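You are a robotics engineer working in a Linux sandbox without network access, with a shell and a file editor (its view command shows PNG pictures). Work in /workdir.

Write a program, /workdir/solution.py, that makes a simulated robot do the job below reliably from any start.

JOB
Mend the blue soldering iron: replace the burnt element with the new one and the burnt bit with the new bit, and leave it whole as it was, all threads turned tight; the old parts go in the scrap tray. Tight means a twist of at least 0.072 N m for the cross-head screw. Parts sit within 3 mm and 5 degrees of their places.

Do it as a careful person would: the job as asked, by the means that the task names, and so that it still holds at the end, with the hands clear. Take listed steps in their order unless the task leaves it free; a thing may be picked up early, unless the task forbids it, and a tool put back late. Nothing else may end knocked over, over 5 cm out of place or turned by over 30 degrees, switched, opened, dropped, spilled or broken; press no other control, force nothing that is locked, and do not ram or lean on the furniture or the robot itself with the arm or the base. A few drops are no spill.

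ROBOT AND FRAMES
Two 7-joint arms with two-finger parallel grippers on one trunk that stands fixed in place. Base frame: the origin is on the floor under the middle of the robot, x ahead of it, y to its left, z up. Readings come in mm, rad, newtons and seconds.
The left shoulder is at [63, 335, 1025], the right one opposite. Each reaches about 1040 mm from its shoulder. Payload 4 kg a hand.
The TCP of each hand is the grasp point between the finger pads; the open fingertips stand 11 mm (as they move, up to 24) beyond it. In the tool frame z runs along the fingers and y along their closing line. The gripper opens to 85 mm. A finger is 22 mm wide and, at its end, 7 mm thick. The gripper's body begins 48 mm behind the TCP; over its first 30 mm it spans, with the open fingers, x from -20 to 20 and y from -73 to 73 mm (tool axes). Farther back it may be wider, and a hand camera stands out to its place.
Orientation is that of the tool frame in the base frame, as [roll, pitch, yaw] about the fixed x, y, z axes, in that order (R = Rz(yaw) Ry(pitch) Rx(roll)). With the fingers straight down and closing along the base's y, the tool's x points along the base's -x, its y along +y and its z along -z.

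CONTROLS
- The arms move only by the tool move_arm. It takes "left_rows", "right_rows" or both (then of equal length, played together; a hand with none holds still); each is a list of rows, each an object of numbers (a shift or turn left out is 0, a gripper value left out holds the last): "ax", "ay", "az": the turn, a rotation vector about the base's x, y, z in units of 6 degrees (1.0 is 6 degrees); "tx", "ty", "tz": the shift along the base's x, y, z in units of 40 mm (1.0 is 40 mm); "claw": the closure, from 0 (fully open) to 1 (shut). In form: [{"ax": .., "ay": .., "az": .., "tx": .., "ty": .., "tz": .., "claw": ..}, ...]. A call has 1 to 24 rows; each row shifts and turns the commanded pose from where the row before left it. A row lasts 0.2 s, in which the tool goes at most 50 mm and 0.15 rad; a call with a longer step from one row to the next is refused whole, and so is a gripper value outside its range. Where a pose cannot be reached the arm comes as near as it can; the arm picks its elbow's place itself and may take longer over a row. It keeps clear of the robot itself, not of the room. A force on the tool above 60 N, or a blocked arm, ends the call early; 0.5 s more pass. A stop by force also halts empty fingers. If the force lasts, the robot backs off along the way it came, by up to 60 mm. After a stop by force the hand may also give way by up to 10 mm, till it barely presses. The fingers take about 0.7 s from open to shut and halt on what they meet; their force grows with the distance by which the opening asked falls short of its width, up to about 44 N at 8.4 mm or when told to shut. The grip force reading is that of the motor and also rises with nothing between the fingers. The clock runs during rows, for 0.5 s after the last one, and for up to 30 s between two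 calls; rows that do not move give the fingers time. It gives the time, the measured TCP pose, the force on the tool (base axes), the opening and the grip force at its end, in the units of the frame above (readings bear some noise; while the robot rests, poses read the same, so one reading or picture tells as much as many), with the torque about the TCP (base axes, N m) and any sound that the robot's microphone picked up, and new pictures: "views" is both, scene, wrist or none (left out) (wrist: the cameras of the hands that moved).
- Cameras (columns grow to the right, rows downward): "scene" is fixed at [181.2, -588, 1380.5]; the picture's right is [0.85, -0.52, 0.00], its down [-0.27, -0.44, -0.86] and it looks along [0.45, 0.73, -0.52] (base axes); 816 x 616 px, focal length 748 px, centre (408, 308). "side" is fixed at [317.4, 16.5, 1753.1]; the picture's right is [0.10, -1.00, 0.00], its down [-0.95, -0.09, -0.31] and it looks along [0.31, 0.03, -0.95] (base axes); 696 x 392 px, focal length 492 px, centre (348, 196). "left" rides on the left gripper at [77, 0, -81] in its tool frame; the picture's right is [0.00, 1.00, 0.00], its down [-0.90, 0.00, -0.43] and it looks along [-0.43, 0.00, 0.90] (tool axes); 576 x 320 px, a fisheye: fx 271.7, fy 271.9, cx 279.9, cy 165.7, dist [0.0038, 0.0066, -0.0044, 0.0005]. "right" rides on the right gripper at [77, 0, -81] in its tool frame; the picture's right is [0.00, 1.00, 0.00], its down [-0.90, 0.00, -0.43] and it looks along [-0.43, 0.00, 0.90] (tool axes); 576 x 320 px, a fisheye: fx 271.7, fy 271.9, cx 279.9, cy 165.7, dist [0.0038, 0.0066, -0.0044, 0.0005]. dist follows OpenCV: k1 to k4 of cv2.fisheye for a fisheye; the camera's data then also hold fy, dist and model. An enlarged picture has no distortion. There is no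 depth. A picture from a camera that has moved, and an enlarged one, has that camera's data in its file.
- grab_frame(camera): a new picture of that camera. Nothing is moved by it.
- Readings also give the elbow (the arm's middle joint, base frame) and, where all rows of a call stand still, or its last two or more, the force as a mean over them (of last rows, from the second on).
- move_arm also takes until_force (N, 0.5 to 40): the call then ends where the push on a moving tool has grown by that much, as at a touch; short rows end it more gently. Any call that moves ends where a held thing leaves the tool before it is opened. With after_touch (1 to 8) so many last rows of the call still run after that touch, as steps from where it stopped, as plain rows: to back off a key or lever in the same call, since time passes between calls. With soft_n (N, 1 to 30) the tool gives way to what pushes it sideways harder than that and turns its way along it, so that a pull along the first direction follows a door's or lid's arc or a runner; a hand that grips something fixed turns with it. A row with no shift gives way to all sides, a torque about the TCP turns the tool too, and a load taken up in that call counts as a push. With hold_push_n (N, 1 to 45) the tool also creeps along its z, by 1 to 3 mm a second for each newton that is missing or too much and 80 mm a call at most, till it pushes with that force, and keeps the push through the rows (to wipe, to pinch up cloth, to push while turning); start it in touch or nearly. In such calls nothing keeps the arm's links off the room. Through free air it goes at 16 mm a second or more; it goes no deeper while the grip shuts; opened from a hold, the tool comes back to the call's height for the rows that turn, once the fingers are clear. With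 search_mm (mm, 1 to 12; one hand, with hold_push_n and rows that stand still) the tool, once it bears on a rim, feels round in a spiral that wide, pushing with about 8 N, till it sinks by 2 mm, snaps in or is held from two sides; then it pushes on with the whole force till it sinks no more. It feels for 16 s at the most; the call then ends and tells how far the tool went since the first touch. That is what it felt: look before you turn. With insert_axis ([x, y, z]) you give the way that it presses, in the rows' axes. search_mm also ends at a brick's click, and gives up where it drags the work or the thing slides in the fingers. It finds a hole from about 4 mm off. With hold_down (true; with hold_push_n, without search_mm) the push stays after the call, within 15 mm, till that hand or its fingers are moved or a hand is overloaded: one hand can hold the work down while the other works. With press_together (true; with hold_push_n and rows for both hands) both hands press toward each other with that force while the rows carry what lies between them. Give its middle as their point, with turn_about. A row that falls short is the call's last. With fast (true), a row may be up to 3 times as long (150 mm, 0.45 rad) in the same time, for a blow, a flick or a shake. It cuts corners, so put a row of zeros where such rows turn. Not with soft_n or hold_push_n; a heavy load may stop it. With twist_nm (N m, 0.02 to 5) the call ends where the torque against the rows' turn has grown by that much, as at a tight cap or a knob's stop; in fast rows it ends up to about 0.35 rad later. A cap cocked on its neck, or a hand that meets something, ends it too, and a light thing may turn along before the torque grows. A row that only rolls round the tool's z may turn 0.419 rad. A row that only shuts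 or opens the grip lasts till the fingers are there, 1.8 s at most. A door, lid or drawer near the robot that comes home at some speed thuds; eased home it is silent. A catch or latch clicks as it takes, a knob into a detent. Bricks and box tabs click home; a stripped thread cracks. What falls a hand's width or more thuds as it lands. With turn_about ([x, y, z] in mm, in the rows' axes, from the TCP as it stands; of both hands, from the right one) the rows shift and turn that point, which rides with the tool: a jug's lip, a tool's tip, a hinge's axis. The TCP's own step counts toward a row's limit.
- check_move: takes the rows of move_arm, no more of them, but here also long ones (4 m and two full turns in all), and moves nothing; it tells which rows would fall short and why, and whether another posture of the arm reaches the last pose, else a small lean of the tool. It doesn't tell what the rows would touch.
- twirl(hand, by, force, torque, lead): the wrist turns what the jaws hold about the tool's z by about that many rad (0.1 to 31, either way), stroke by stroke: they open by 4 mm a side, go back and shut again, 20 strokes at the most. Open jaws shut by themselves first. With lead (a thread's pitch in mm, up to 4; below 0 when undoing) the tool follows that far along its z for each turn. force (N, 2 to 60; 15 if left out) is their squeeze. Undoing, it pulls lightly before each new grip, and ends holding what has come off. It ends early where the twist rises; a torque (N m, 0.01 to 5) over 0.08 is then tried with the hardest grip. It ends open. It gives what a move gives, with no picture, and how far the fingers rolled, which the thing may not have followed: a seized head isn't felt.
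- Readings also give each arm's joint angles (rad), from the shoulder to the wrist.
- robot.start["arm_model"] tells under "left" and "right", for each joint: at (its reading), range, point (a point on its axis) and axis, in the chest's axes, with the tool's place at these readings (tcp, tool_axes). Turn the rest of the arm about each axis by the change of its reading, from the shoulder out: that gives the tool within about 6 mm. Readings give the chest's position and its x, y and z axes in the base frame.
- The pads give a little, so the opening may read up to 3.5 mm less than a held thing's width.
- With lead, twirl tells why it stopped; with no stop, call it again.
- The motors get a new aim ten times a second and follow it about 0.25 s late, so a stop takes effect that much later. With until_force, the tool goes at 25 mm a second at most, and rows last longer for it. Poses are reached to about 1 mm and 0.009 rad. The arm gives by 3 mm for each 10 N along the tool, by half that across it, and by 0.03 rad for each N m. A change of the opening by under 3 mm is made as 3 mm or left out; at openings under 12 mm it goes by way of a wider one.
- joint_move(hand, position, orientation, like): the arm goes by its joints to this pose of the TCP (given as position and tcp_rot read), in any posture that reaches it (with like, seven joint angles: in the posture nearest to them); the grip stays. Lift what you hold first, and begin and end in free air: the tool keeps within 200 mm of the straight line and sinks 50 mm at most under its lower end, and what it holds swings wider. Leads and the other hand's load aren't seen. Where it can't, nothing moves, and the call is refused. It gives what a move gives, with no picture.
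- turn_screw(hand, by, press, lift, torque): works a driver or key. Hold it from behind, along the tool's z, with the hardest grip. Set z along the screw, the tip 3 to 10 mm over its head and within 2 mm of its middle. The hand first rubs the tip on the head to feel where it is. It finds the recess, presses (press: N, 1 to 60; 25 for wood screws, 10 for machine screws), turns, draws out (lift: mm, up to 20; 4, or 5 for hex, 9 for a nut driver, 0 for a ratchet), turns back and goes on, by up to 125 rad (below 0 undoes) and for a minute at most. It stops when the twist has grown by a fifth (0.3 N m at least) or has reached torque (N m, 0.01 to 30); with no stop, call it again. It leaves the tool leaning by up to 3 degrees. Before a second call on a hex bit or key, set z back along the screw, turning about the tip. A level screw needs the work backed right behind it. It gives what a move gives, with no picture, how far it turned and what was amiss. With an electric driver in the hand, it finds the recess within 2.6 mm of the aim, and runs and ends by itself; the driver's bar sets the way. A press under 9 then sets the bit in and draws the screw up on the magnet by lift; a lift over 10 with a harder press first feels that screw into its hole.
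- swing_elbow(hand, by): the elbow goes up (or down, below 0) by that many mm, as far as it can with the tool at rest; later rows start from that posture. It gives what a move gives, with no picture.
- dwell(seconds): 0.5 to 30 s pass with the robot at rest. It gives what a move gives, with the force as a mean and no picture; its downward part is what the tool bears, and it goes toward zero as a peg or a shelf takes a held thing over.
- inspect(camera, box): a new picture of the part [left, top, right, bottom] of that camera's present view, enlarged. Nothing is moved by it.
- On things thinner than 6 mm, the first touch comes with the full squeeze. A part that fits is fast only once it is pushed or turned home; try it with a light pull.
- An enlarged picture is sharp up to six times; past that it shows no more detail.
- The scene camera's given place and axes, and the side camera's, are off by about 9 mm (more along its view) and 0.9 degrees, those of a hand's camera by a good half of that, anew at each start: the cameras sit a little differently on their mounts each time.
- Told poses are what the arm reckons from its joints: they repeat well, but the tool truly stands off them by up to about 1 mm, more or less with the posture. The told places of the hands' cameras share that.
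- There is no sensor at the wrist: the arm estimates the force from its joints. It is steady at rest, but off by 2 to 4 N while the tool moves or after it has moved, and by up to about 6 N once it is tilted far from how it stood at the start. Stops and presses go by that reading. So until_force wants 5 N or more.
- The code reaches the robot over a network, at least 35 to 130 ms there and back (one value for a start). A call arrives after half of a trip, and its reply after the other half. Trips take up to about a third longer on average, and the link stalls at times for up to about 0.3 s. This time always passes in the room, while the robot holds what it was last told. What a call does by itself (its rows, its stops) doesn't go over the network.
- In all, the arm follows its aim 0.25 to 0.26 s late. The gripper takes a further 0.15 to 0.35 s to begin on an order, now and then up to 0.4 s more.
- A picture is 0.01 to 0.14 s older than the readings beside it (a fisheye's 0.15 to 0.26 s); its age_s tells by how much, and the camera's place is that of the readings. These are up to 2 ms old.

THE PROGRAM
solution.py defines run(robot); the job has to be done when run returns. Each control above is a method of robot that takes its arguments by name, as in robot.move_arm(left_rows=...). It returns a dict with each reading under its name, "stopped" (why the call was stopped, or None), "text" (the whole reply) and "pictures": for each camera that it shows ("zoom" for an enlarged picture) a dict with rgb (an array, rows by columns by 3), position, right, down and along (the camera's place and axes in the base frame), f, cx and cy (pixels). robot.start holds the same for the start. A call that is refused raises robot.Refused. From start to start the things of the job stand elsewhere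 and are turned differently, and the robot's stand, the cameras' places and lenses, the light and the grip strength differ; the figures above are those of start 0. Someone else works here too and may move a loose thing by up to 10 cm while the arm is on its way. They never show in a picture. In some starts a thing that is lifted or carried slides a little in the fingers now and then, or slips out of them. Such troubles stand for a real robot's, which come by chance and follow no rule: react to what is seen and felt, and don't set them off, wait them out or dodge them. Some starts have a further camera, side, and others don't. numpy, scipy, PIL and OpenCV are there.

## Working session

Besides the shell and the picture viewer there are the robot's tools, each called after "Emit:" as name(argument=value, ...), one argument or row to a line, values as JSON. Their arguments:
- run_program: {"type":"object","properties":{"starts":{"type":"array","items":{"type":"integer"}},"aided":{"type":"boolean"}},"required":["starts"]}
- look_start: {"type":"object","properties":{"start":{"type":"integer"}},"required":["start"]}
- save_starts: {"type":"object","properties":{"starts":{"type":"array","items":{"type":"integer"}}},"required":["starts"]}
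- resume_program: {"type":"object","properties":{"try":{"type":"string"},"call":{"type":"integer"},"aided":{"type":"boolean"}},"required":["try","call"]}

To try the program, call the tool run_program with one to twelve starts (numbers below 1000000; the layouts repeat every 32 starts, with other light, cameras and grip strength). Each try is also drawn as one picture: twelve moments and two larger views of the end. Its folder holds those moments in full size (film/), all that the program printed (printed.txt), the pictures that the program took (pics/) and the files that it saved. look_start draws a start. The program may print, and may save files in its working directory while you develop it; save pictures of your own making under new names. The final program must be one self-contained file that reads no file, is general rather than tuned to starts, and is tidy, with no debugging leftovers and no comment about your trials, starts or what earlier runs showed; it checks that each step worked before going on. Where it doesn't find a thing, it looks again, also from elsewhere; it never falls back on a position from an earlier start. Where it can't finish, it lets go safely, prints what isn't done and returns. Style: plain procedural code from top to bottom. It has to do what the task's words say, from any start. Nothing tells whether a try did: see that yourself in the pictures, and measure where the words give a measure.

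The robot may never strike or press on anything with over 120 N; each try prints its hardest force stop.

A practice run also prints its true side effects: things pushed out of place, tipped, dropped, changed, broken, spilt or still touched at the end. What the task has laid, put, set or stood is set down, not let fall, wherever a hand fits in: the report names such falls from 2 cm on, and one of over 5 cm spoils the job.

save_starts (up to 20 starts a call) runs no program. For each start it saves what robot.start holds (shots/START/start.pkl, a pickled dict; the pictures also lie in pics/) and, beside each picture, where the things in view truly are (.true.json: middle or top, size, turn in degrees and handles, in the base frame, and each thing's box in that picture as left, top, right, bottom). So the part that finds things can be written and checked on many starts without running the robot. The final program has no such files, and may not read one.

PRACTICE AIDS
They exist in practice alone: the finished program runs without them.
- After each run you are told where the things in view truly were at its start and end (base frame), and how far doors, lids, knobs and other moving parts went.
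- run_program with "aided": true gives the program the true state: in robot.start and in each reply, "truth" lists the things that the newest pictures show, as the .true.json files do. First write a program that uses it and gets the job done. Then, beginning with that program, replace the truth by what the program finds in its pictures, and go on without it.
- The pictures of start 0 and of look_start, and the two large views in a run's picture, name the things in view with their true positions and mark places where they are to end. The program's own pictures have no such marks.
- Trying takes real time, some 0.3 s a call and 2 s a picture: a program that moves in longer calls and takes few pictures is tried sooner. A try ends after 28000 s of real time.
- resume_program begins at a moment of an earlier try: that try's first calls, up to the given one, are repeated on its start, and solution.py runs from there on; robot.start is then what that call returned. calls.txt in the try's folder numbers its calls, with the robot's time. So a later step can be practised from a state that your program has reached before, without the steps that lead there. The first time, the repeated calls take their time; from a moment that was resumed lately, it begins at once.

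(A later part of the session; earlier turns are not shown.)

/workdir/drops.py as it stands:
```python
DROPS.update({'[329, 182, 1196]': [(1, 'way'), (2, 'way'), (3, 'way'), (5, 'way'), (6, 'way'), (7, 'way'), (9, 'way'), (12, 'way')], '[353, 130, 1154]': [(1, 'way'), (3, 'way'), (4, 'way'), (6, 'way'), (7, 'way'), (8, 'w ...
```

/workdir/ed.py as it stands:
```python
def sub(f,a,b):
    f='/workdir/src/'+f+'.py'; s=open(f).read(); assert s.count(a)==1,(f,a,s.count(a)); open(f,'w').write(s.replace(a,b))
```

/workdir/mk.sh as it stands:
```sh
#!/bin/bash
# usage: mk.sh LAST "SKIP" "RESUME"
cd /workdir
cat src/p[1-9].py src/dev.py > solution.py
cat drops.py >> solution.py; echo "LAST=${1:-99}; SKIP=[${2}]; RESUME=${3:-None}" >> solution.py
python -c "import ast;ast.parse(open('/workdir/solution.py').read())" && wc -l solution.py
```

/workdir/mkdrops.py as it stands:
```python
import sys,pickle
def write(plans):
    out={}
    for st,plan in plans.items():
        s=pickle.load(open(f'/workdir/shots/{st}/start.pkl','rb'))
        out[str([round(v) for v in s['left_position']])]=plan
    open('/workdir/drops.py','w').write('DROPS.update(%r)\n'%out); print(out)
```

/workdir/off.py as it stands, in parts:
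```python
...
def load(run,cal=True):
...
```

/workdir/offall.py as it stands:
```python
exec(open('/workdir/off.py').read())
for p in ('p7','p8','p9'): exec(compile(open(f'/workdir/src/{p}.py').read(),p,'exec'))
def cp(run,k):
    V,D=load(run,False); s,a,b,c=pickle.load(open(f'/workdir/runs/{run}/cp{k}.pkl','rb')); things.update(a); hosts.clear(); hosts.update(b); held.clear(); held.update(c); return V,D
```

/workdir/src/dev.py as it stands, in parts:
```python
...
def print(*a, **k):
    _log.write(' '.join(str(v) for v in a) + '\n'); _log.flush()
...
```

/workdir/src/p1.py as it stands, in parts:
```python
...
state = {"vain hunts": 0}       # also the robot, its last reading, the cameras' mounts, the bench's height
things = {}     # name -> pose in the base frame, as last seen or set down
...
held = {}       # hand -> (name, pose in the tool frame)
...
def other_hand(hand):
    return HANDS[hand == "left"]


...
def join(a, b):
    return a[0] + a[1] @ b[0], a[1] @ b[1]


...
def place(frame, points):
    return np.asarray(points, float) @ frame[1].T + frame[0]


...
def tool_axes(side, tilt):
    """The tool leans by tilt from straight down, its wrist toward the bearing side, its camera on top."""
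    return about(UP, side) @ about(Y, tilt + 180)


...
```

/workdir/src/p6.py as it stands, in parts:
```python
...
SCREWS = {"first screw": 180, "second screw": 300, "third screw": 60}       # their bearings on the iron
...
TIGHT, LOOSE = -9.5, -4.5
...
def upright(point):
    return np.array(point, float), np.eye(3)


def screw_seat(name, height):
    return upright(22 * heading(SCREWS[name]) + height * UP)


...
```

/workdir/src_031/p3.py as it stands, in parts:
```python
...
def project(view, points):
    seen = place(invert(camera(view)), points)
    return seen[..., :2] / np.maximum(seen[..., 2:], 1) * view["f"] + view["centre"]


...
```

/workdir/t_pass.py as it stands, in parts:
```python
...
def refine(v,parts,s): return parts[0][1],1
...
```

```bash
cd /workdir && python - <<'EOF'
from ed import sub
sub('p8','''    taker, meeting = other_hand(giver), (np.array([450, 30, state["bench"] + 220]), tool_axes(90, 88))
''','''    taker = other_hand(giver)
    meeting = np.array([things["iron"][0][0] - 125, 30, state["bench"] + 220]), tool_axes(90, 88)
''')
EOF
cat t_pr.py; cat t_absent.py; ls runs
```

```text
exec(open('/workdir/offall.py').read())
out=[]
for run in ('028_start0','028_start1','028_start2','028_start5','029_start17','029_start27','029_start6','030_start11','030_start30','030_start38','030_start48'):
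    V,D=load(run,False); F=pickle.load(open(f'runs/{run}/F.pkl','rb')); N={v['n']:v for v in V}
    for k,(ns,tools,parts,spread,(fr,q),th,he) in enumerate(F):
        if len(parts)==1 and parts[0][0]=='screw' and spread[:3]==(0.4,0.4,1.5):
            v=N[ns[0]]; f=parts[0][1]; mid=place(f,(0,0,9.5))
            T=v['true'].get('cross-head screw',[]); d=min([np.linalg.norm(np.array(t['centre'])-mid) for t in T]+[99])
            top=place(f,[(*(3.2*heading(b))[:2],18.7) for b in range(0,360,30)])
            g=rate_colour([v],top,'grey',0.5)
            rgb=sample(blurred(v,2),project(v,top)); lr=np.log((rgb[:,0]+5)/(rgb[:,1]+5)).mean()
            things.clear(); things.update(th); held.clear()
            q2=refine([v],parts,(0.8,0.8,1.5,0.7,0.7,0))[1]
            out.append(('rack' if mid[2]<800 else 'iron',d<4,q,q2,lr,run,k))
for w in ('rack','iron'):
    for p in (True,False):
        a=np.array([o[2:5] for o in out if o[0]==w and o[1]==p])
        if len(a): print(w,p,len(a),'q',np.sort(a[:,0])[[0,1,2,len(a)//2,-2,-1]] if len(a)>3 else a[:,0],'q2',np.sort(a[:,1])[[0,1,2,len(a)//2,-2,-1]] if len(a)>3 else a[:,1],'red',np.sort(a[:,2])[[0,1,len(a)//2,-2,-1]] if len(a)>3 else a[:,2])
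print([(o[5],o[6],round(o[2],2)) for o in out if not o[1]])
exec(open('/workdir/off.py').read())
V,D=load('023_start2',False); F=pickle.load(open('runs/023_start2/F.pkl','rb')); N={v['n']:v for v in V}
for k in (96,102,108,114,124,130,100,106,112,126,132):
    ns,tools,parts,spread,(fr,q),th,he=F[k]; v=N[ns[0]]; things.clear(); things.update(th); o=[]
    seats=[screw_seat(n,LOOSE) for n in SCREWS] if parts[0][0]=='iron' else [upright((x,0,12.5)) for x in(-60,-30,0)]
    for s in seats:
        f=join(fr,s); there=any(kind_of(n)=='screw' and np.linalg.norm(g[0]-f[0])<6 for n,g in th.items())
        o.append('%s %.2f'%('THERE' if there else 'empty',refine([v],[('screw',f)],(0.4,0.4,1.5,.7,.7,0))[1]))
    print(k,parts[0][0],o)
002_start1
004_start0
005_start0
006_start0
007_start0
008_start0
009_start0
010_start1
010_start17
010_start20
010_start27
010_start5
010_start8
011_start0
012_start0
013_start0
014_start0
015_start0
016_start0
017_start0
017_start1
017_start2
017_start3
018_start0
019_start0
020_start0
020_start1
020_start20
020_start7
021_start0
021_start1
021_start2
021_start3
022_start0
022_start1
022_start2
022_start3
023_start0
023_start1
023_start2
023_start3
024_start2
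025_start0
025_start1
025_start3
025_start5
026_start3
027_start0
027_start1
027_start3
027_start5
028_start0
028_start1
028_start2
028_start5
029_start0
029_start17
029_start27
029_start6
030_start11
030_start30
030_start38
030_start48
031_start21
031_start28
031_start4
031_start9
```

```bash
cd /workdir && cat > t_pr.py <<'EOF'
import os; os.environ['OMP_NUM_THREADS']=os.environ['OPENBLAS_NUM_THREADS']='1'
exec(open('/workdir/offall.py').read()); cv2.setNumThreads(1)
from multiprocessing import Pool
def job(run):
    out=[]
    V,D=load(run,False); F=pickle.load(open(f'runs/{run}/F.pkl','rb')); N={v['n']:v for v in V}
    for k,(ns,tools,parts,spread,(fr,q),th,he) in enumerate(F):
        v=N[ns[0]]; things.clear(); things.update(th); held.clear()
        if len(parts)==1 and spread[2]==1.5 and spread[0] in (0.4,0.7):
            kind=parts[0][0]; f=parts[0][1]; mid=place(f,(0,0,{'screw':9.5,'bit':31,'element':49}[kind]))
            T=sum([v['true'].get(n,[]) for n in {'screw':['cross-head screw'],'bit':['burnt bit','new bit'],'element':['burnt element','new element']}[kind]],[]); d=min([np.linalg.norm(np.array(t['centre'])-mid) for t in T]+[99])
            q2=refine([v],parts,(0.7,0.7,1.5,0.7,0.7,2*(kind=='element')))[1]
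            out.append((kind,'rack' if mid[2]<850 else 'iron',d<4,q,q2,run,k))
            if kind=='screw':
                host='rack' if mid[2]<850 else 'iron'
                for s in [screw_seat(n,LOOSE) for n in SCREWS] if host=='iron' else [upright((x,0,12.5)) for x in(-60,-30,0)]:
                    g=join(th[host],s); px=project(v,place(g,(0,0,14)))
                    if min(np.linalg.norm(np.array(t['centre'])-place(g,(0,0,9.5))) for t in T)>10 and all(np.linalg.norm(o[0]-g[0])>8 for o in th.values()) and (px>40).all() and (px<500).all():
                        out.append((kind,host,None,0,refine([v],[('screw',g)],(0.7,0.7,1.5,.7,.7,0))[1],run,k))
    return out
with Pool(2) as P: out=sum(P.map(job,('028_start0','028_start1','028_start2','028_start5','029_start17','029_start27','029_start6','030_start11','030_start30','030_start38','030_start48','031_start21','031_start28','031_start4','031_start9'),1),[])
for kind in ('screw','bit','element'):
  for w in ('rack','iron'):
    for p in (True,False,None):
        a=np.array([o[3:5] for o in out if o[:2]==(kind,w) and o[2] is p or o[:2]==(kind,w) and p is not None and o[2] is not None and o[2]==p])
        if len(a): print(kind,w,p,len(a),'old',np.sort(a[:,0])[[0,1,2,len(a)//2,-3,-2,-1]] if len(a)>3 else a[:,0],'new',np.sort(a[:,1])[[0,1,2,len(a)//2,-3,-2,-1]] if len(a)>3 else a[:,1])
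print([(o[0],o[5],o[6],o[2],round(o[4],2)) for o in out if (not o[2] and o[4]>0.22) or (o[2] and o[4]<0.35)])
EOF
time python t_pr.py
```

```text
screw rack True 54 old [0.2  0.27 0.33 0.58 0.65 0.65 0.66] new [0.35 0.37 0.4  0.57 0.63 0.65 0.66]
screw rack False 18 old [0.   0.   0.   0.02 0.03 0.03 0.03] new [0.   0.   0.   0.02 0.04 0.05 0.05]
screw rack None 92 old [0. 0. 0. 0. 0. 0. 0.] new [0.   0.   0.   0.01 0.11 0.17 0.2 ]
screw iron True 70 old [0.28 0.42 0.49 0.64 0.74 0.76 0.77] new [0.43 0.47 0.47 0.61 0.7  0.71 0.74]
screw iron False 30 old [0.03 0.06 0.06 0.08 0.16 0.16 0.16] new [0.02 0.04 0.04 0.07 0.15 0.17 0.18]
screw iron None 102 old [0. 0. 0. 0. 0. 0. 0.] new [0.03 0.03 0.03 0.09 0.22 0.22 0.25]
bit rack True 6 old [0.65 0.72 0.75 0.75 0.75 0.77 0.8 ] new [0.53 0.63 0.65 0.73 0.73 0.75 0.75]
bit rack False 3 old [0.11 0.1  0.12] new [0.09 0.09 0.1 ]
bit iron True 18 old [0.68 0.72 0.72 0.78 0.8  0.82 0.82] new [0.57 0.58 0.61 0.78 0.81 0.81 0.81]
bit iron False 7 old [0.04 0.05 0.06 0.07 0.07 0.1  0.12] new [0.04 0.04 0.06 0.06 0.07 0.13 0.14]
element iron True 25 old [0.69 0.77 0.77 0.86 0.9  0.91 0.91] new [0.72 0.76 0.76 0.87 0.91 0.91 0.91]
element iron False 18 old [0.51 0.51 0.52 0.53 0.53 0.54 0.54] new [0.5  0.5  0.51 0.51 0.52 0.52 0.54]
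[('screw', '029_start17', 195, None, np.float64(0.22)), ('element', '031_start4', 276, False, np.float64(0.51)), ('element', '031_start4', 278, False, np.float64(0.52)), ('element', '031_start4', 280, False, np.float64(0.52)), ('element', '031_start4', 282, False, np.float64(0.52)), ('element', '031_start4', 284, False, np.float64(0.51)), ('element', '031_start4', 286, False, np.float64(0.52)), ('element', '031_start4', 288, False, np.float64(0.51)), ('element', '031_start4', 290, False, np.float64(0.52)), ('element', '031_start4', 292, False, np.float64(0.51)), ('element', '031_start4', 294, False, np.float64(0.52)), ('element', '031_start4', 296, False, np.float64(0.51)), ('element', '031_start4', 298, False, np.float64(0.51)), ('element', '031_start4', 300, False, np.float64(0.51)), ('element', '031_start4', 302, False, np.float64(0.5)), ('element', '031_start4', 304, False, np.float64(0.54)), ('element', '031_start4', 306, False, np.float64(0.51)), ('element', '031_start4', 308, False, np.float64(0.5)), ('element', '031_start4', 310, False, np.float64(0.52)), ('screw', '031_start4', 328, None, np.float64(0.25)), ('screw', '031_start4', 330, None, np.float64(0.22)), ('screw', '031_start9', 262, np.True_, np.float64(0.35))]
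real	0m24.008s
user	0m38.846s
sys	0m4.686s
```

```bash
cd /workdir && python - <<'EOF'
from ed import sub
sub('p6','seen = quality > 0.27 and','seen = quality > 0.3 and')
from mkdrops import write
w='way'
write({7:[(1,w),(2,w),(3,w),(5,w),(6,w),(7,w),(9,w),(12,w)],
13:[(1,w),(3,w),(4,w),(6,w),(7,w),(8,w),(12,w),(10,'route')],
18:[(2,w),(4,w),(5,w),(7,w),(8,w),(9,w),(10,w),(12,w),(6,'route')],
26:[(1,w),(2,w),(3,w),(6,w),(7,w),(8,w),(10,w),(12,'route'),(5,'route')]})
EOF
./mk.sh 99; cp -r src src_032
```

```text
{'[331, 179, 1219]': [(1, 'way'), (2, 'way'), (3, 'way'), (5, 'way'), (6, 'way'), (7, 'way'), (9, 'way'), (12, 'way')], '[379, 259, 1203]': [(1, 'way'), (3, 'way'), (4, 'way'), (6, 'way'), (7, 'way'), (8, 'way'), (12, 'way'), (10, 'route')], '[432, 158, 1144]': [(2, 'way'), (4, 'way'), (5, 'way'), (7, 'way'), (8, 'way'), (9, 'way'), (10, 'way'), (12, 'way'), (6, 'route')], '[356, 122, 1164]': [(1, 'way'), (2, 'way'), (3, 'way'), (6, 'way'), (7, 'way'), (8, 'way'), (10, 'way'), (12, 'route'), (5, 'route')]}
1817 solution.py
```

Emit:
run_program(
  starts=[7,13,18,26],
  aided=true,
)

```text
start 7: the program ran to its end; ended at 9600 s after 4854 calls; force stops 0; side effects: big iron plug was pushed out of place; bay wire brush was pushed out of place; big iron cord was pushed out of place; big screw is still touched; big bit burnt was dropped, not set down; picture: runs/032_start7/film.png
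truly, at the start (base frame, mm): new element middle [518.0, 376.0, 789.0], turned -45.0 degrees; new bit middle [530.0, 257.0, 777.0], turned -117.0 degrees; cross-head screw middle [636.0, 89.0, 882.0], turned -90.0 degrees; cross-head screw middle [603.0, 70.0, 882.0], turned -90.0 degrees; burnt element middle [625.0, 70.0, 918.0], turned -90.0 degrees; burnt bit middle [625.0, 70.0, 977.0], turned -90.0 degrees; iron scrap top [652.0, -319.0, 744.0], turned -98.0 degrees
truly, at the end (base frame, mm): new element middle [625.0, 70.0, 918.0], turned -29.0 degrees; new bit middle [530.0, 257.0, 777.0], turned -117.0 degrees; cross-head screw middle [636.0, 51.0, 887.0], turned 81.0 degrees; cross-head screw middle [636.0, 89.0, 887.0], turned -113.0 degrees; cross-head screw middle [555.0, 39.0, 919.0], turned -2.0 degrees; burnt element middle [652.0, -305.0, 764.0], turned 69.0 degrees; burnt bit middle [469.0, 248.0, 744.0], turned 82.0 degrees; iron scrap top [652.0, -317.0, 744.0], turned -98.0 degrees; white mains cord middle [487.0, 141.0, 731.0]; cross screwdriver middle [495.0, -147.0, 750.0], turned 89.0 degrees; screw block middle [765.0, -85.0, 751.0], turned -107.0 degrees; spares block middle [550.0, 297.0, 751.0], turned -117.0 degrees; white mains plug middle [378.0, 113.0, 575.0], turned 78.0 degrees; scrap tray middle [652.0, -317.0, 752.0], turned -98.0 degrees; leaflet middle [940.0, -21.0, 873.0], turned -89.0 degrees

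start 13: the program ran to its end; ended at 8710 s after 4316 calls; force stops 10, the hardest at 79 N; side effects: big iron plug was pushed out of place; big iron cord was pushed out of place; big bit burnt was dropped, not set down; picture: runs/032_start13/film.png
truly, at the start (base frame, mm): new element middle [450.0, 312.0, 789.0], turned -77.0 degrees; new bit middle [652.0, 305.0, 777.0], turned -95.0 degrees; cross-head screw middle [586.0, 139.0, 882.0], turned -90.0 degrees; cross-head screw middle [553.0, 120.0, 882.0], turned -90.0 degrees; burnt element middle [575.0, 120.0, 918.0], turned -90.0 degrees; burnt bit middle [575.0, 120.0, 977.0], turned -90.0 degrees; iron scrap top [702.0, -274.0, 744.0], turned -80.0 degrees
truly, at the end (base frame, mm): new element middle [580.0, 169.0, 764.0], turned -44.0 degrees; cross-head screw middle [653.0, -77.0, 750.0], turned 42.0 degrees; cross-head screw middle [570.0, 84.0, 751.0], turned -175.0 degrees; burnt element middle [663.0, -241.0, 764.0], turned -77.0 degrees; burnt bit middle [587.0, 54.0, 749.0], turned 4.0 degrees; iron scrap top [663.0, -229.0, 744.0], turned -82.0 degrees

start 18: the program ran to its end; ended at 7777 s after 3537 calls; force stops 0; side effects: big screw is still touched; big element burnt was dropped, not set down; picture: runs/032_start18/film.png
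truly, at the start (base frame, mm): new element middle [546.0, 307.0, 760.0], turned -113.0 degrees; new bit middle [622.0, 177.0, 777.0], turned -105.0 degrees; cross-head screw middle [586.0, 1.0, 882.0], turned -90.0 degrees; cross-head screw middle [553.0, 20.0, 882.0], turned -90.0 degrees; burnt element middle [575.0, 20.0, 918.0], turned -90.0 degrees; burnt bit middle [575.0, 20.0, 977.0], turned -90.0 degrees; iron scrap top [652.0, -376.0, 744.0], turned -96.0 degrees; spares block middle [634.0, 221.0, 751.0], turned -105.0 degrees
truly, at the end (base frame, mm): new element middle [575.0, 20.0, 918.0], turned 89.0 degrees; new bit middle [622.0, 177.0, 777.0], turned -106.0 degrees; cross-head screw middle [694.0, -181.0, 750.0], turned 60.0 degrees; cross-head screw middle [493.0, -14.0, 914.0], turned 10.0 degrees; burnt element middle [890.0, -418.0, 760.0], turned -141.0 degrees; burnt bit middle [657.0, -348.0, 748.0], turned -96.0 degrees; iron scrap top [653.0, -375.0, 744.0], turned -96.0 degrees; cross screwdriver middle [466.0, -198.0, 755.0], turned 122.0 degrees; screw block middle [718.0, -143.0, 751.0], turned -72.0 degrees; spares block middle [635.0, 221.0, 751.0], turned -106.0 degrees; white mains cord middle [745.0, 196.0, 745.0]; leaflet middle [890.0, -24.0, 873.0], turned -90.0 degrees; scrap tray middle [653.0, -375.0, 752.0], turned -96.0 degrees

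start 26: the program ran to its end; ended at 9931 s after 4640 calls; force stops 0; side effects: big element burnt was dropped, not set down; picture: runs/032_start26/film.png
truly, at the start (base frame, mm): new element middle [462.0, 78.0, 789.0], turned -134.0 degrees; new bit middle [667.0, 168.0, 777.0], turned -53.0 degrees; cross-head screw middle [586.0, -11.0, 882.0], turned -90.0 degrees; cross-head screw middle [553.0, -30.0, 882.0], turned -90.0 degrees; burnt element middle [575.0, -30.0, 918.0], turned -90.0 degrees; burnt bit middle [575.0, -30.0, 977.0], turned -90.0 degrees; iron scrap top [675.0, -365.0, 744.0], turned -109.0 degrees; cross screwdriver middle [470.0, -128.0, 755.0], turned 60.0 degrees
truly, at the end (base frame, mm): new element middle [581.0, 162.0, 760.0], turned 67.0 degrees; new bit middle [575.0, -30.0, 899.0], turned -16.0 degrees; cross-head screw middle [586.0, -49.0, 887.0], turned 88.0 degrees; cross-head screw middle [621.0, -7.0, 751.0], turned -37.0 degrees; cross-head screw middle [553.0, -30.0, 887.0], turned 58.0 degrees; burnt element middle [540.0, -57.0, 760.0], turned 169.0 degrees; burnt bit middle [666.0, -393.0, 748.0], turned 71.0 degrees; iron scrap top [675.0, -365.0, 744.0], turned -109.0 degrees
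```

```bash
cd /workdir; for s in 7 13 18 26; do echo "#### $s"; grep -a "=== \|FORCED\|HUNTED\|Trouble\|GAVE\|left the tool\|Error" runs/032_start$s/log.txt | cut -c1-230; done
```

```text
#### 7
=== step 0 finding the things call 0 t 0.0 real 0
=== step 1 scrapping the burnt bit call 33 t 74.3 real 122
FORCED DROP (1, 'way') old bit [559.38  24.45 979.85]
HUNTED old bit <[938.  472.3 746.3] z[-0.34 -0.94 -0.05]> [([586.0, 74.0, 751.0], 77, 137.0)]
HUNTED old bit <[962.9 450.8 744.5] z[-0.57 -0.82 -0.01]> [([586.0, 74.0, 751.0], 77, 137.0)]
HUNTED old bit <[655.7 147.5 750.1] z[-0.43 -0.9  -0.01]> [([586.0, 74.0, 751.0], 77, 137.0)]
HUNTED old bit <[ 978.5 -333.6  743.4] z[ 0.41 -0.91  0.01]> [([586.0, 74.0, 751.0], 77, 137.0)]
HUNTED old bit <[ 968.6 -317.2  743.1] z[ 0.42 -0.91  0.01]> [([586.0, 74.0, 751.0], 77, 137.0)]
HUNTED old bit <[ 979.4 -333.5  740.6] z[ 0.39 -0.92  0.04]> [([586.0, 74.0, 751.0], 77, 137.0)]
HUNTED old bit <[1023.7 -388.5  743.1] z[0.03 1.   0.01]> [([586.0, 74.0, 751.0], 77, 137.0)]
HUNTED old bit <[1067.7 -349.8  741.7] z[-0.25 -0.97  0.01]> [([586.0, 74.0, 751.0], 77, 137.0)]
HUNTED old bit <[1059.  -387.2  741.6] z[0.22 0.98 0.02]> [([586.0, 74.0, 751.0], 77, 137.0)]
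HUNTED old bit <[ 840.3 -577.5  743.9] z[-1.    0.02 -0.02]> [([586.0, 74.0, 751.0], 77, 137.0)]
Trouble in scrapping the burnt bit the old bit does not stay on the tray
HUNTED old bit <[1036.1 -445.4  744.8] z[-0.24 -0.97  0.  ]> [([586.0, 74.0, 751.0], 77, 137.0)]
HUNTED old bit <[ 850.1 -131.9  743.3] z[-0.03  1.    0.02]> [([586.0, 74.0, 751.0], 77, 137.0)]
HUNTED old bit <[846.7  45.8 744.6] z[ 0.   -1.    0.01]> [([586.0, 74.0, 751.0], 77, 137.0)]
HUNTED old bit <[844.3 187.7 744.4] z[ 0.   -1.    0.01]> [([586.0, 74.0, 751.0], 77, 137.0)]
HUNTED old bit <[ 624.6 -380.   742. ] z[ 0.99 -0.13 -0.01]> [([586.0, 74.0, 751.0], 77, 137.0)]
HUNTED old bit <[ 644.3 -381.9  740.3] z[ 0.99 -0.14  0.03]> [([586.0, 74.0, 751.0], 77, 137.0)]
   STOP 2934 move_arm stopped in row 1 (right hand): the held thing left the tool
   STOP 2945 move_arm stopped in row 1 (right hand): the held thing left the tool
HUNTED old bit <[450.2 155.5 742.1] z[-0.69 -0.72  0.02]> [([586.0, 74.0, 751.0], 77, 137.0)]
HUNTED old bit <[1020.1 -515.4  744.4] z[0.22 0.98 0.  ]> [([586.0, 74.0, 751.0], 77, 137.0)]
HUNTED old bit <[1069.2 -349.7  741.6] z[-0.24 -0.97  0.01]> [([586.0, 74.0, 751.0], 77, 137.0)]
HUNTED old bit <[1061.6 -368.7  742.9] z[0.22 0.98 0.02]> [([586.0, 74.0, 751.0], 77, 137.0)]
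HUNTED old bit <[1068.6 -316.   742.7] z[-0.23 -0.97  0.02]> [([586.0, 74.0, 751.0], 77, 137.0)]
Trouble in scrapping the burnt bit the old bit does not stay on the tray
GAVE UP
=== step 2 undoing the screws call 3909 t 7860.5 real 7592
FORCED DROP (2, 'way') driver [498.62  30.41 959.98]
HUNTED driver <[704.1 -97.5 756.4] z[-0.86 -0.51 -0.02]> [([615.0, -148.0, 750.0], 137, -151.0)]
=== step 3 taking out the first screw call 4325 t 8680.3 real 8416
FORCED DROP (3, 'way') first screw [503.88  12.69 909.9 ]
HUNTED first screw <[502.8  12.  758.5] z[ 0.  0. -1.]> [([636.0, 89.0, 887.0], 0, -64.0), ([502.0, 13.0, 750.0], 0, 65.0)]
=== step 4 taking out the second screw call 4351 t 8737.0 real 8467
=== step 5 taking out the third screw call 4374 t 8776.1 real 8506
FORCED DROP (5, 'way') third screw [ 535.74  140.21 1107.04]
HUNTED third screw <[534.8 136.1 744. ] z[-0.59 -0.81  0.  ]> [([529.0, 128.0, 744.0], 89, -37.0), ([502.0, 13.0, 750.0], 0, 65.0)]
=== step 6 scrapping the burnt element call 4401 t 8829.2 real 8553
FORCED DROP (6, 'way') old element [627.22 -50.13 923.35]
HUNTED old element <[436.   77.3 774.5] z[ 0.92  0.3  -0.27]> [([481.0, 92.0, 760.0], 104, 99.0)]
HUNTED old element <[ 559.2 -113.3  771.6] z[ 0.01  0.97 -0.25]> [([559.0, -67.0, 760.0], 104, 170.0)]
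HUNTED old element <[ 560.5 -113.8  771.4] z[ 0.01  0.97 -0.25]> [([560.0, -66.0, 760.0], 104, 170.0)]
HUNTED old element <[ 558.  -113.2  772.4] z[ 0.03  0.97 -0.25]> [([559.0, -66.0, 760.0], 104, 168.0)]
HUNTED old element <[ 560.1 -113.8  772.1] z[ 0.01  0.97 -0.25]> [([560.0, -66.0, 760.0], 104, 169.0)]
HUNTED old element <[ 560.3 -112.6  772.6] z[ 0.01  0.97 -0.25]> [([560.0, -65.0, 760.0], 104, 170.0)]
HUNTED old element <[ 561.7 -112.3  771.8] z[-0.01  0.97 -0.23]> [([561.0, -64.0, 760.0], 103, 168.0)]
=== step 7 fitting the new element call 4592 t 9215.7 real 8917
FORCED DROP (7, 'way') new element [542.01 146.97 898.28]
HUNTED new element <[540.9 147.8 742.2] z[-0.39 -0.09  0.92]> [([522.0, 143.0, 787.0], 24, -88.0)]
=== step 8 putting in the third screw call 4643 t 9317.3 real 9047
HUNTED third screw <[493.8 144.1 744. ] z[-0.1  -0.99  0.  ]> [([493.0, 135.0, 744.0], 89, 175.0), ([489.0, 28.0, 744.0], 89, 48.0)]
=== step 9 putting in the second screw call 4691 t 9392.9 real 9124
FORCED DROP (9, 'way') second screw [691.01 -91.85 886.96]
HUNTED second screw <[ 695.7 -100.9  744. ] z[-0.31 -0.95  0.  ]> [([693.0, -110.0, 744.0], 89, 164.0), ([636.0, 89.0, 887.0], 0, -113.0), ([489.0, 28.0, 744.0], 89, 48.0)]
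=== step 10 putting in the first screw call 4759 t 9527.1 real 9244
Trouble in putting in the first screw the left hand finds no way to get there
    except (Failed, robot.Refused) as trouble: print('Trouble in', title, trouble); clear_hands()
IndexError: list index out of range
#### 13
=== step 0 finding the things call 0 t 0.0 real 0
=== step 1 scrapping the burnt bit call 33 t 77.2 real 115
FORCED DROP (1, 'way') old bit [598.22   7.   984.62]
HUNTED old bit <[591.9   5.1 742.4] z[-0.12  0.99  0.02]> [([586.0, 42.0, 747.0], 84, 1.0)]
HUNTED old bit <[891.1 525.1 745.1] z[-0.35 -0.94 -0.03]> [([586.0, 42.0, 747.0], 84, 1.0)]
HUNTED old bit <[530.9 -40.  743.8] z[-0.01 -1.   -0.01]> [([586.0, 42.0, 747.0], 84, 1.0)]
HUNTED old bit <[532.3 -20.8 743.3] z[-0.05 -1.    0.01]> [([586.0, 42.0, 747.0], 84, 1.0)]
HUNTED old bit <[600.5  78.6 743.8] z[-0.87 -0.49 -0.01]> [([587.0, 42.0, 747.0], 84, 3.0)]
HUNTED old bit <[562.9 -87.4 744. ] z[ 0.18  0.98 -0.03]> [([587.0, 42.0, 747.0], 84, 3.0)]
HUNTED old bit <[572.9 -24.8 742.8] z[-0.17 -0.98  0.02]> [([587.0, 42.0, 747.0], 84, 3.0)]
HUNTED old bit <[ 743.6 -221.1  748.2] z[ 0.15 -0.99 -0.  ]> [([587.0, 42.0, 747.0], 84, 3.0)]
=== step 2 undoing the screws call 825 t 1701.3 real 1650
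   STOP 838 joint_move stopped (right hand): the held thing left the tool
HUNTED driver <[ 481.1 -149.7  761.4] z[ 0.63  0.77 -0.09]> [([544.0, -68.0, 756.0], 43, 53.0)]
=== step 3 taking out the first screw call 1230 t 2525.4 real 2572
FORCED DROP (3, 'way') first screw [ 520.81  134.78 1001.71]
HUNTED first screw <[511.7  26.3 744.2] z[-0.67 -0.74  0.  ]> [([586.0, 139.0, 887.0], 0, 54.0), ([570.0, 84.0, 751.0], 89, -175.0)]
=== step 4 taking out the second screw call 1266 t 2604.3 real 2640
FORCED DROP (4, 'way') second screw [651.52 -77.42 777.31]
HUNTED second screw <[652.4 -76.9 758.7] z[ 0.  0. -1.]> [([653.0, -77.0, 750.0], 1, 42.0), ([586.0, 139.0, 887.0], 0, 54.0), ([570.0, 84.0, 751.0], 89, -175.0)]
=== step 5 taking out the third screw call 1295 t 2663.5 real 2697
=== step 6 scrapping the burnt element call 1337 t 2734.2 real 2772
FORCED DROP (6, 'way') old element [667.75 -41.42 924.68]
HUNTED old element <[581.9 227.8 772.4] z[ 0.76 -0.6  -0.24]> [([618.0, 198.0, 760.0], 104, 52.0)]
HUNTED old element <[561.7 353.6 770.4] z[-0.   -0.98 -0.21]> [([560.0, 305.0, 760.0], 103, 4.0)]
Trouble in scrapping the burnt element the old element could not be taken
HUNTED old element <[ 479.6 -248.   770.7] z[ 0.   -0.97 -0.22]> [([480.0, -296.0, 760.0], 103, 4.0)]
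=== step 7 fitting the new element call 1506 t 3118.0 real 3183
FORCED DROP (7, 'way') new element [639.47 213.69 897.25]
HUNTED new element <[619.1 201.9 772.5] z[-0.76 -0.63 -0.17]> [([580.0, 169.0, 764.0], 100, -44.0)]
Trouble in fitting the new element the left hand finds no way to get there
Trouble in fitting the new element the left hand finds no way to get there
GAVE UP
=== step 8 putting in the third screw call 1602 t 3457.7 real 3614
FORCED DROP (8, 'way') third screw [670.43 -33.03 932.59]
HUNTED third screw <[704.4  43.7 744.2] z[0.5  0.87 0.  ]> [([709.0, 52.0, 744.0], 89, 147.0), ([570.0, 84.0, 751.0], 89, -175.0)]
HUNTED third screw <[475.4 -52.3 744.2] z[-0.1  -0.99  0.  ]> [([586.0, 139.0, 887.0], 0, -73.0), ([570.0, 84.0, 751.0], 89, -175.0)]
Trouble in putting in the third screw the third screw could not be taken
Trouble in putting in the third screw the third screw could not be taken
GAVE UP
=== step 9 putting in the second screw call 2293 t 4861.1 real 5078
HUNTED second screw <[478.5 -26.4 744.2] z[0.41 0.91 0.  ]> [([586.0, 139.0, 887.0], 0, -73.0), ([570.0, 84.0, 751.0], 89, -175.0)]
Trouble in putting in the second screw the second screw could not be taken
Trouble in putting in the second screw the second screw could not be taken
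GAVE UP
=== step 10 putting in the first screw call 2547 t 5278.6 real 5508
HUNTED first screw <[514.4  31.7 744.2] z[-0.74 -0.67  0.  ]> [([586.0, 139.0, 887.0], 0, -73.0), ([570.0, 84.0, 751.0], 89, -175.0)]
Trouble in putting in the first screw the first screw could not be taken
Trouble in putting in the first screw the first screw could not be taken
GAVE UP
=== step 11 tightening the screws call 2825 t 5779.9 real 6003
=== step 12 fitting the new bit call 2825 t 5779.9 real 6003
FORCED DROP (12, 'way') new bit [652.43 306.06 849.05]
HUNTED new bit <[684.1 302.6 766.8] z[-0.99  0.12  0.  ]> [([654.0, 308.0, 766.0], 90, -96.0)]
   STOP 2878 move_arm stopped in row 7 (left hand): the held thing left the tool
HUNTED new bit <[688.8 302.9 765.1] z[-0.99  0.13  0.  ]> [([657.0, 308.0, 766.0], 90, -97.0)]
HUNTED new bit <[585.7  57.6 746.1] z[ 0.13 -0.99 -0.03]> [([575.0, 121.0, 899.0], 0, 3.0)]
HUNTED new bit <[540.8 138.4 750.2] z[ 0.83  0.56 -0.01]> [([575.0, 121.0, 899.0], 0, 3.0)]
HUNTED new bit <[558.6 -78.9 744.5] z[0.02 1.   0.  ]> [([575.0, 121.0, 899.0], 0, 3.0)]
HUNTED new bit <[558.3 -43.4 742.8] z[0.04 1.   0.01]> [([575.0, 121.0, 899.0], 0, 3.0)]
Trouble in fitting the new bit the new bit does not stay on the iron
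HUNTED new bit <[559.9 -53.4 746.1] z[ 0.1   0.99 -0.04]> [([575.0, 121.0, 899.0], 0, 3.0)]
HUNTED new bit <[664.4 -69.5 743.5] z[ 0.45 -0.89 -0.01]> [([575.0, 121.0, 899.0], 0, 3.0)]
HUNTED new bit <[ 609.7 -337.7  741.3] z[0.99 0.15 0.01]> [([575.0, 121.0, 899.0], 0, 3.0)]
   STOP 3672 move_arm stopped in row 1 (right hand): the held thing left the tool
   STOP 3692 move_arm stopped in row 1 (right hand): the held thing left the tool
HUNTED new bit <[ 641.7 -332.8  741.2] z[0.99 0.15 0.01]> [([575.0, 121.0, 899.0], 0, 3.0)]
HUNTED new bit <[ 738.4 -185.   743.5] z[-0.99 -0.12  0.01]> [([575.0, 121.0, 899.0], 0, 3.0)]
HUNTED new bit <[ 500.9 -528.7  745.1] z[-1.    0.01 -0.01]> [([575.0, 121.0, 899.0], 0, 3.0)]
HUNTED new bit <[ 544.7 -528.6  744.8] z[ 1.   -0.   -0.01]> [([575.0, 121.0, 899.0], 0, 3.0)]
HUNTED new bit <[ 683.2 -304.9  745.8] z[-0.99 -0.14  0.02]> [([575.0, 121.0, 899.0], 0, 3.0)]
HUNTED new bit <[ 586.1 -230.2  744.3] z[ 0.15 -0.99  0.  ]> [([575.0, 121.0, 899.0], 0, 3.0)]
HUNTED new bit <[ 589.9 -262.4  744.6] z[-0.13  0.99 -0.02]> [([575.0, 121.0, 899.0], 0, 3.0)]
Trouble in fitting the new bit the new bit does not stay on the iron
GAVE UP
=== END call 4246 t 8710.4 real 8701
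#### 18
=== step 0 finding the things call 0 t 0.0 real 0
=== step 1 scrapping the burnt bit call 34 t 74.6 real 178
=== step 2 undoing the screws call 56 t 144.1 real 235
FORCED DROP (2, 'way') driver [449.27  29.73 959.79]
HUNTED driver <[481.8  35.9 757.7] z[-0.12 -0.99 -0.05]> [([469.0, -66.0, 755.0], 0, -97.0)]
=== step 3 taking out the first screw call 468 t 971.6 real 1147
=== step 4 taking out the second screw call 511 t 1055.6 real 1239
FORCED DROP (4, 'way') second screw [ 693.6  -182.86  776.94]
HUNTED second screw <[ 694.  -180.7  758.6] z[ 0.  0. -1.]> [([694.0, -181.0, 750.0], 0, 60.0), ([698.0, -85.0, 761.0], 0, 17.0)]
=== step 5 taking out the third screw call 543 t 1117.5 real 1306
FORCED DROP (5, 'way') third screw [ 574.66   71.8  1001.47]
HUNTED third screw <[575.  100.4 744.1] z[0.41 0.91 0.  ]> [([694.0, -181.0, 750.0], 0, 60.0), ([578.0, 109.0, 744.0], 89, -21.0), ([698.0, -85.0, 761.0], 0, 17.0)]
=== step 6 scrapping the burnt element call 576 t 1176.8 real 1369
FORCED DROP (6, 'route') old element [ 703.1  -396.25  882.32]
HUNTED old element None [([890.0, -418.0, 760.0], 104, -141.0)]
Trouble in scrapping the burnt element the old element was not found again
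HUNTED old element None [([890.0, -418.0, 760.0], 104, -141.0)]
Trouble in scrapping the burnt element the old element was not found again
GAVE UP
=== step 7 fitting the new element call 706 t 1654.7 real 1971
FORCED DROP (7, 'way') new element [593.98 296.71 894.99]
HUNTED new element <[611.9 449.  772.7] z[-0.25 -0.94 -0.24]> [([599.0, 401.0, 760.0], 104, -158.0)]
=== step 8 putting in the third screw call 768 t 1795.3 real 2098
FORCED DROP (8, 'way') third screw [575.46 100.84 880.32]
HUNTED third screw <[585.8 139.6 744.1] z[-0.67 -0.74  0.  ]> [([694.0, -181.0, 750.0], 0, 60.0), ([579.0, 132.0, 744.0], 89, 143.0), ([698.0, -85.0, 761.0], 0, 17.0)]
=== step 9 putting in the second screw call 835 t 1912.0 real 2208
HUNTED second screw <[591.6  61.3 750.1] z[0.74 0.67 0.  ]> [([694.0, -181.0, 750.0], 0, 60.0), ([698.0, -85.0, 761.0], 0, 17.0)]
HUNTED second screw <[593.3  62.  750.1] z[0.74 0.67 0.  ]> [([694.0, -181.0, 750.0], 0, 60.0), ([698.0, -85.0, 761.0], 0, 17.0)]
HUNTED second screw <[880.5 398.2 744.1] z[0.31 0.95 0.  ]> [([694.0, -181.0, 750.0], 0, 60.0), ([698.0, -85.0, 761.0], 0, 17.0)]
HUNTED second screw <[593.   62.  750.1] z[0.74 0.67 0.  ]> [([694.0, -181.0, 750.0], 0, 60.0), ([698.0, -85.0, 761.0], 0, 17.0)]
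HUNTED second screw <[ 694.  -180.   758.6] z[ 0.  0. -1.]> [([694.0, -181.0, 750.0], 0, 60.0), ([698.0, -85.0, 761.0], 0, 17.0)]
HUNTED second screw <[822.8 301.7 744.1] z[0.59 0.81 0.  ]> [([694.0, -181.0, 750.0], 0, 60.0), ([698.0, -85.0, 761.0], 0, 17.0)]
HUNTED second screw <[593.   62.  750.1] z[0.74 0.67 0.  ]> [([694.0, -181.0, 750.0], 0, 60.0), ([698.0, -85.0, 761.0], 0, 17.0)]
   STOP 2151 move_arm stopped in row 1 (left hand): the held thing left the tool
HUNTED second screw <[ 693.  -181.   758.6] z[ 0.  0. -1.]> [([694.0, -181.0, 750.0], 0, 60.0), ([698.0, -85.0, 761.0], 0, 17.0)]
HUNTED second screw <[881.1 400.  744.1] z[0.31 0.95 0.  ]> [([694.0, -181.0, 750.0], 0, 60.0), ([698.0, -85.0, 761.0], 0, 17.0)]
HUNTED second screw <[ 694.  -180.   758.6] z[ 0.  0. -1.]> [([694.0, -181.0, 750.0], 0, 60.0), ([698.0, -85.0, 761.0], 0, 17.0)]
HUNTED second screw <[854.  342.9 744.1] z[0.5  0.87 0.  ]> [([694.0, -181.0, 750.0], 0, 60.0), ([698.0, -85.0, 761.0], 0, 17.0)]
HUNTED second screw <[880.3 399.9 744.1] z[0.31 0.95 0.  ]> [([694.0, -181.0, 750.0], 0, 60.0), ([698.0, -85.0, 761.0], 0, 17.0)]
Trouble in putting in the second screw the second screw could not be taken
HUNTED second screw <[765.3 193.5 744.1] z[0.41 0.91 0.  ]> [([694.0, -181.0, 750.0], 0, 60.0), ([698.0, -85.0, 761.0], 0, 17.0)]
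HUNTED second screw <[803.8 271.8 744.1] z[0.59 0.81 0.  ]> [([694.0, -181.0, 750.0], 0, 60.0), ([698.0, -85.0, 761.0], 0, 17.0)]
HUNTED second screw <[772.3 200.1 744.1] z[0.31 0.95 0.  ]> [([694.0, -181.0, 750.0], 0, 60.0), ([698.0, -85.0, 761.0], 0, 17.0)]
HUNTED second screw <[769.5 194.  744.1] z[-0.41 -0.91  0.  ]> [([694.0, -181.0, 750.0], 0, 60.0), ([698.0, -85.0, 761.0], 0, 17.0)]
Trouble in putting in the second screw the second screw could not be taken
GAVE UP
=== step 10 putting in the first screw call 3399 t 7607.5 real 8262
FORCED DROP (10, 'way') first screw [698.95 -85.57 871.36]
HUNTED first screw <[698.9 -85.4 780.6] z[ 0.  0. -1.]> [([694.0, -181.0, 750.0], 0, 60.0), ([699.0, -85.0, 761.0], 0, 22.0)]
HUNTED first screw <[ 560.5 -149.   744.1] z[0. 1. 0.]> [([694.0, -181.0, 750.0], 0, 60.0), ([561.0, -140.0, 744.0], 89, 1.0)]
Trouble in putting in the first screw the left hand finds no way to get there
    except (Failed, robot.Refused) as trouble: print('Trouble in', title, trouble); clear_hands()
IndexError: list index out of range
#### 26
=== step 0 finding the things call 0 t 0.0 real 0
=== step 1 scrapping the burnt bit call 34 t 76.1 real 119
FORCED DROP (1, 'way') old bit [ 605.89 -130.56  985.16]
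HUNTED old bit <[ 597.7 -124.1  744.7] z[-0.95  0.32 -0.01]> [([569.0, -114.0, 744.0], 90, -109.0)]
HUNTED old bit <[479.8 209.3 743.3] z[0.   1.   0.01]> [([480.0, 240.0, 744.0], 90, 180.0)]
=== step 2 undoing the screws call 138 t 317.9 real 337
FORCED DROP (2, 'way') driver [ 375.88 -118.72  834.88]
HUNTED driver <[ 375.5 -178.5  757.8] z[ 0.99 -0.09 -0.06]> [([477.0, -186.0, 748.0], 157, -4.0)]
=== step 3 taking out the first screw call 540 t 1137.6 real 1300
FORCED DROP (3, 'way') first screw [ 480.42 -122.33  889.31]
HUNTED first screw <[ 566.3 -179.5  745.7] z[ 0.31 -0.95  0.  ]> [([586.0, -11.0, 887.0], 0, 60.0), ([570.0, -190.0, 744.0], 89, -163.0)]
=== step 4 taking out the second screw call 577 t 1222.5 real 1374
=== step 5 taking out the third screw call 603 t 1265.7 real 1420
FORCED DROP (5, 'route') third screw [716.   -58.33 776.7 ]
HUNTED third screw <[682.  -44.1 745.7] z[-0.87  0.5   0.  ]> [([674.0, -39.0, 744.0], 89, 63.0), ([570.0, -190.0, 744.0], 89, -163.0)]
=== step 6 scrapping the burnt element call 638 t 1336.2 real 1496
FORCED DROP (6, 'way') old element [ 587.4  -148.02  925.72]
HUNTED old element <[ 560.9 -100.3  773.6] z[-0.42  0.87 -0.24]> [([540.0, -57.0, 760.0], 104, 169.0)]
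Trouble in scrapping the burnt element the right hand finds no way to get there
Trouble in scrapping the burnt element the right hand finds no way to get there
GAVE UP
=== step 7 fitting the new element call 664 t 1389.2 real 1551
FORCED DROP (7, 'way') new element [365.56  99.03 822.35]
HUNTED new element <[ 560.8 -100.3  772.3] z[-0.42  0.87 -0.26]> [([572.0, 253.0, 760.0], 103, 20.0)]
Trouble in fitting the new element the right hand finds no way to get there
Trouble in fitting the new element the right hand finds no way to get there
GAVE UP
=== step 8 putting in the third screw call 699 t 1474.8 real 1638
FORCED DROP (8, 'way') third screw [684.14 -43.66 822.03]
HUNTED third screw <[626.7   0.7 751.7] z[-0.59 -0.81  0.  ]> [([621.0, -7.0, 751.0], 89, -37.0), ([570.0, -190.0, 744.0], 89, -163.0)]
HUNTED third screw <[591.   12.  751.7] z[0.74 0.67 0.  ]> [([621.0, -7.0, 751.0], 89, -37.0), ([570.0, -190.0, 744.0], 89, -163.0)]
HUNTED third screw <[592.1  12.5 751.7] z[0.74 0.67 0.  ]> [([621.0, -7.0, 751.0], 89, -37.0), ([570.0, -190.0, 744.0], 89, -163.0)]
HUNTED third screw <[489.7 -42.2 745.7] z[-0.21 -0.98  0.  ]> [([621.0, -7.0, 751.0], 89, -37.0), ([570.0, -190.0, 744.0], 89, -163.0)]
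HUNTED third screw <[607.4  26.4 751.7] z[-0.74 -0.67  0.  ]> [([621.0, -7.0, 751.0], 89, -37.0), ([570.0, -190.0, 744.0], 89, -163.0)]
Trouble in putting in the third screw the third screw could not be taken
HUNTED third screw <[606.7  26.  751.7] z[-0.74 -0.67  0.  ]> [([621.0, -7.0, 751.0], 89, -37.0), ([570.0, -190.0, 744.0], 89, -163.0)]
HUNTED third screw <[607.3  26.3 751.7] z[-0.74 -0.67  0.  ]> [([621.0, -7.0, 751.0], 89, -37.0), ([570.0, -190.0, 744.0], 89, -163.0)]
Trouble in putting in the third screw the third screw could not be taken
GAVE UP
=== step 9 putting in the second screw call 1360 t 2901.8 real 2972
HUNTED second screw <[590.3   9.6 751.7] z[0.67 0.74 0.  ]> [([621.0, -7.0, 751.0], 89, -37.0), ([570.0, -190.0, 744.0], 89, -163.0)]
HUNTED second screw <[606.4  25.4 751.7] z[-0.74 -0.67  0.  ]> [([621.0, -7.0, 751.0], 89, -37.0), ([570.0, -190.0, 744.0], 89, -163.0)]
HUNTED second screw <[614.8  28.8 751.7] z[-0.87 -0.5   0.  ]> [([621.0, -7.0, 751.0], 89, -37.0), ([570.0, -190.0, 744.0], 89, -163.0)]
HUNTED second screw <[627.4   0.5 751.7] z[-0.59 -0.81  0.  ]> [([621.0, -7.0, 751.0], 89, -37.0), ([570.0, -190.0, 744.0], 89, -163.0)]
HUNTED second screw <[591.3   9.6 751.7] z[0.67 0.74 0.  ]> [([621.0, -7.0, 751.0], 89, -37.0), ([570.0, -190.0, 744.0], 89, -163.0)]
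HUNTED second screw <[859.  303.9 745.7] z[0.5  0.87 0.  ]> [([621.0, -7.0, 751.0], 89, -37.0), ([570.0, -190.0, 744.0], 89, -163.0)]
HUNTED second screw <[775.3 162.8 745.7] z[0.31 0.95 0.  ]> [([621.0, -7.0, 751.0], 89, -37.0), ([570.0, -190.0, 744.0], 89, -163.0)]
HUNTED second screw <[777.1 171.3 745.7] z[0.31 0.95 0.  ]> [([621.0, -7.0, 751.0], 89, -37.0), ([570.0, -190.0, 744.0], 89, -163.0)]
Trouble in putting in the second screw the second screw could not be taken
HUNTED second screw <[870.3 316.6 745.7] z[0.41 0.91 0.  ]> [([621.0, -7.0, 751.0], 89, -37.0), ([570.0, -190.0, 744.0], 89, -163.0)]
HUNTED second screw <[626.8   0.6 751.7] z[-0.59 -0.81  0.  ]> [([621.0, -7.0, 751.0], 89, -37.0), ([570.0, -190.0, 744.0], 89, -163.0)]
HUNTED second screw <[588.9   8.8 751.7] z[0.67 0.74 0.  ]> [([621.0, -7.0, 751.0], 89, -37.0), ([570.0, -190.0, 744.0], 89, -163.0)]
HUNTED second screw <[484.  -60.6 745.7] z[0.31 0.95 0.  ]> [([621.0, -7.0, 751.0], 89, -37.0), ([570.0, -190.0, 744.0], 89, -163.0)]
HUNTED second screw <[605.3  25.3 751.7] z[-0.74 -0.67  0.  ]> [([621.0, -7.0, 751.0], 89, -37.0), ([570.0, -190.0, 744.0], 89, -163.0)]
HUNTED second screw <[605.9  25.5 751.7] z[-0.74 -0.67  0.  ]> [([621.0, -7.0, 751.0], 89, -37.0), ([570.0, -190.0, 744.0], 89, -163.0)]
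HUNTED second screw <[871.8 319.  745.7] z[0.41 0.91 0.  ]> [([621.0, -7.0, 751.0], 89, -37.0), ([570.0, -190.0, 744.0], 89, -163.0)]
HUNTED second screw <[873.2 322.2 745.7] z[0.41 0.91 0.  ]> [([621.0, -7.0, 751.0], 89, -37.0), ([570.0, -190.0, 744.0], 89, -163.0)]
Trouble in putting in the second screw the second screw could not be taken
GAVE UP
=== step 10 putting in the first screw call 3467 t 7683.9 real 7890
FORCED DROP (10, 'way') first screw [ 567.48 -182.39  822.52]
HUNTED first screw <[ 587.6 -230.8  745.7] z[-0.41  0.91  0.  ]> [([621.0, -7.0, 751.0], 89, -37.0), ([584.0, -223.0, 744.0], 89, -156.0)]
HUNTED first screw <[484.5 -60.3 745.7] z[0.21 0.98 0.  ]> [([621.0, -7.0, 751.0], 89, -37.0), ([553.0, -30.0, 887.0], 0, 58.0)]
HUNTED first screw <[874.  324.4 745.7] z[0.41 0.91 0.  ]> [([621.0, -7.0, 751.0], 89, -37.0), ([553.0, -30.0, 887.0], 0, 58.0)]
HUNTED first screw <[867.  312.3 745.7] z[0.5  0.87 0.  ]> [([621.0, -7.0, 751.0], 89, -37.0), ([553.0, -30.0, 887.0], 0, 58.0)]
HUNTED first screw <[874.  323.7 745.7] z[0.41 0.91 0.  ]> [([621.0, -7.0, 751.0], 89, -37.0), ([553.0, -30.0, 887.0], 0, 58.0)]
HUNTED first screw <[863.6 305.9 745.7] z[0.5  0.87 0.  ]> [([621.0, -7.0, 751.0], 89, -37.0), ([553.0, -30.0, 887.0], 0, 58.0)]
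HUNTED first screw <[874.6 325.3 745.7] z[0.41 0.91 0.  ]> [([621.0, -7.0, 751.0], 89, -37.0), ([553.0, -30.0, 887.0], 0, 58.0)]
HUNTED first screw <[872.5 320.7 745.7] z[0.41 0.91 0.  ]> [([621.0, -7.0, 751.0], 89, -37.0), ([553.0, -30.0, 887.0], 0, 58.0)]
HUNTED first screw <[874.4 325.2 745.7] z[0.41 0.91 0.  ]> [([621.0, -7.0, 751.0], 89, -37.0), ([553.0, -30.0, 887.0], 0, 58.0)]
Trouble in putting in the first screw the first screw could not be taken
Trouble in putting in the first screw the first screw could not be taken
GAVE UP
=== step 11 tightening the screws call 4212 t 9199.6 real 9292
=== step 12 fitting the new bit call 4212 t 9199.6 real 9292
FORCED DROP (12, 'route') new bit [ 594.52 -127.97  881.12]
HUNTED new bit <[ 467.6 -127.7  745.2] z[ 0.27  0.96 -0.  ]> [([584.0, -167.0, 744.0], 90, -16.0)]
HUNTED new bit <[ 592.8 -136.9  742.7] z[-0.28 -0.96  0.03]> [([584.0, -167.0, 744.0], 90, -16.0)]
   STOP 4270 move_arm stopped in row 6 (right hand): the held thing left the tool
HUNTED new bit <[ 593.8 -137.5  743.8] z[-0.23 -0.97  0.01]> [([587.0, -168.0, 744.0], 90, -13.0)]
HUNTED new bit <[593.7 295.4 744.5] z[-0.35 -0.94  0.  ]> [([575.0, -30.0, 899.0], 0, -16.0)]
HUNTED new bit <[593.7 289.6 744.1] z[-0.37 -0.93  0.01]> [([575.0, -30.0, 899.0], 0, -16.0)]
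HUNTED new bit <[595.8 295.7 744. ] z[-0.39 -0.92  0.01]> [([575.0, -30.0, 899.0], 0, -16.0)]
Trouble in fitting the new bit the new bit could not be taken
Trouble in fitting the new bit the new bit could not be taken
GAVE UP
=== END call 4580 t 9931.1 real 9919
```

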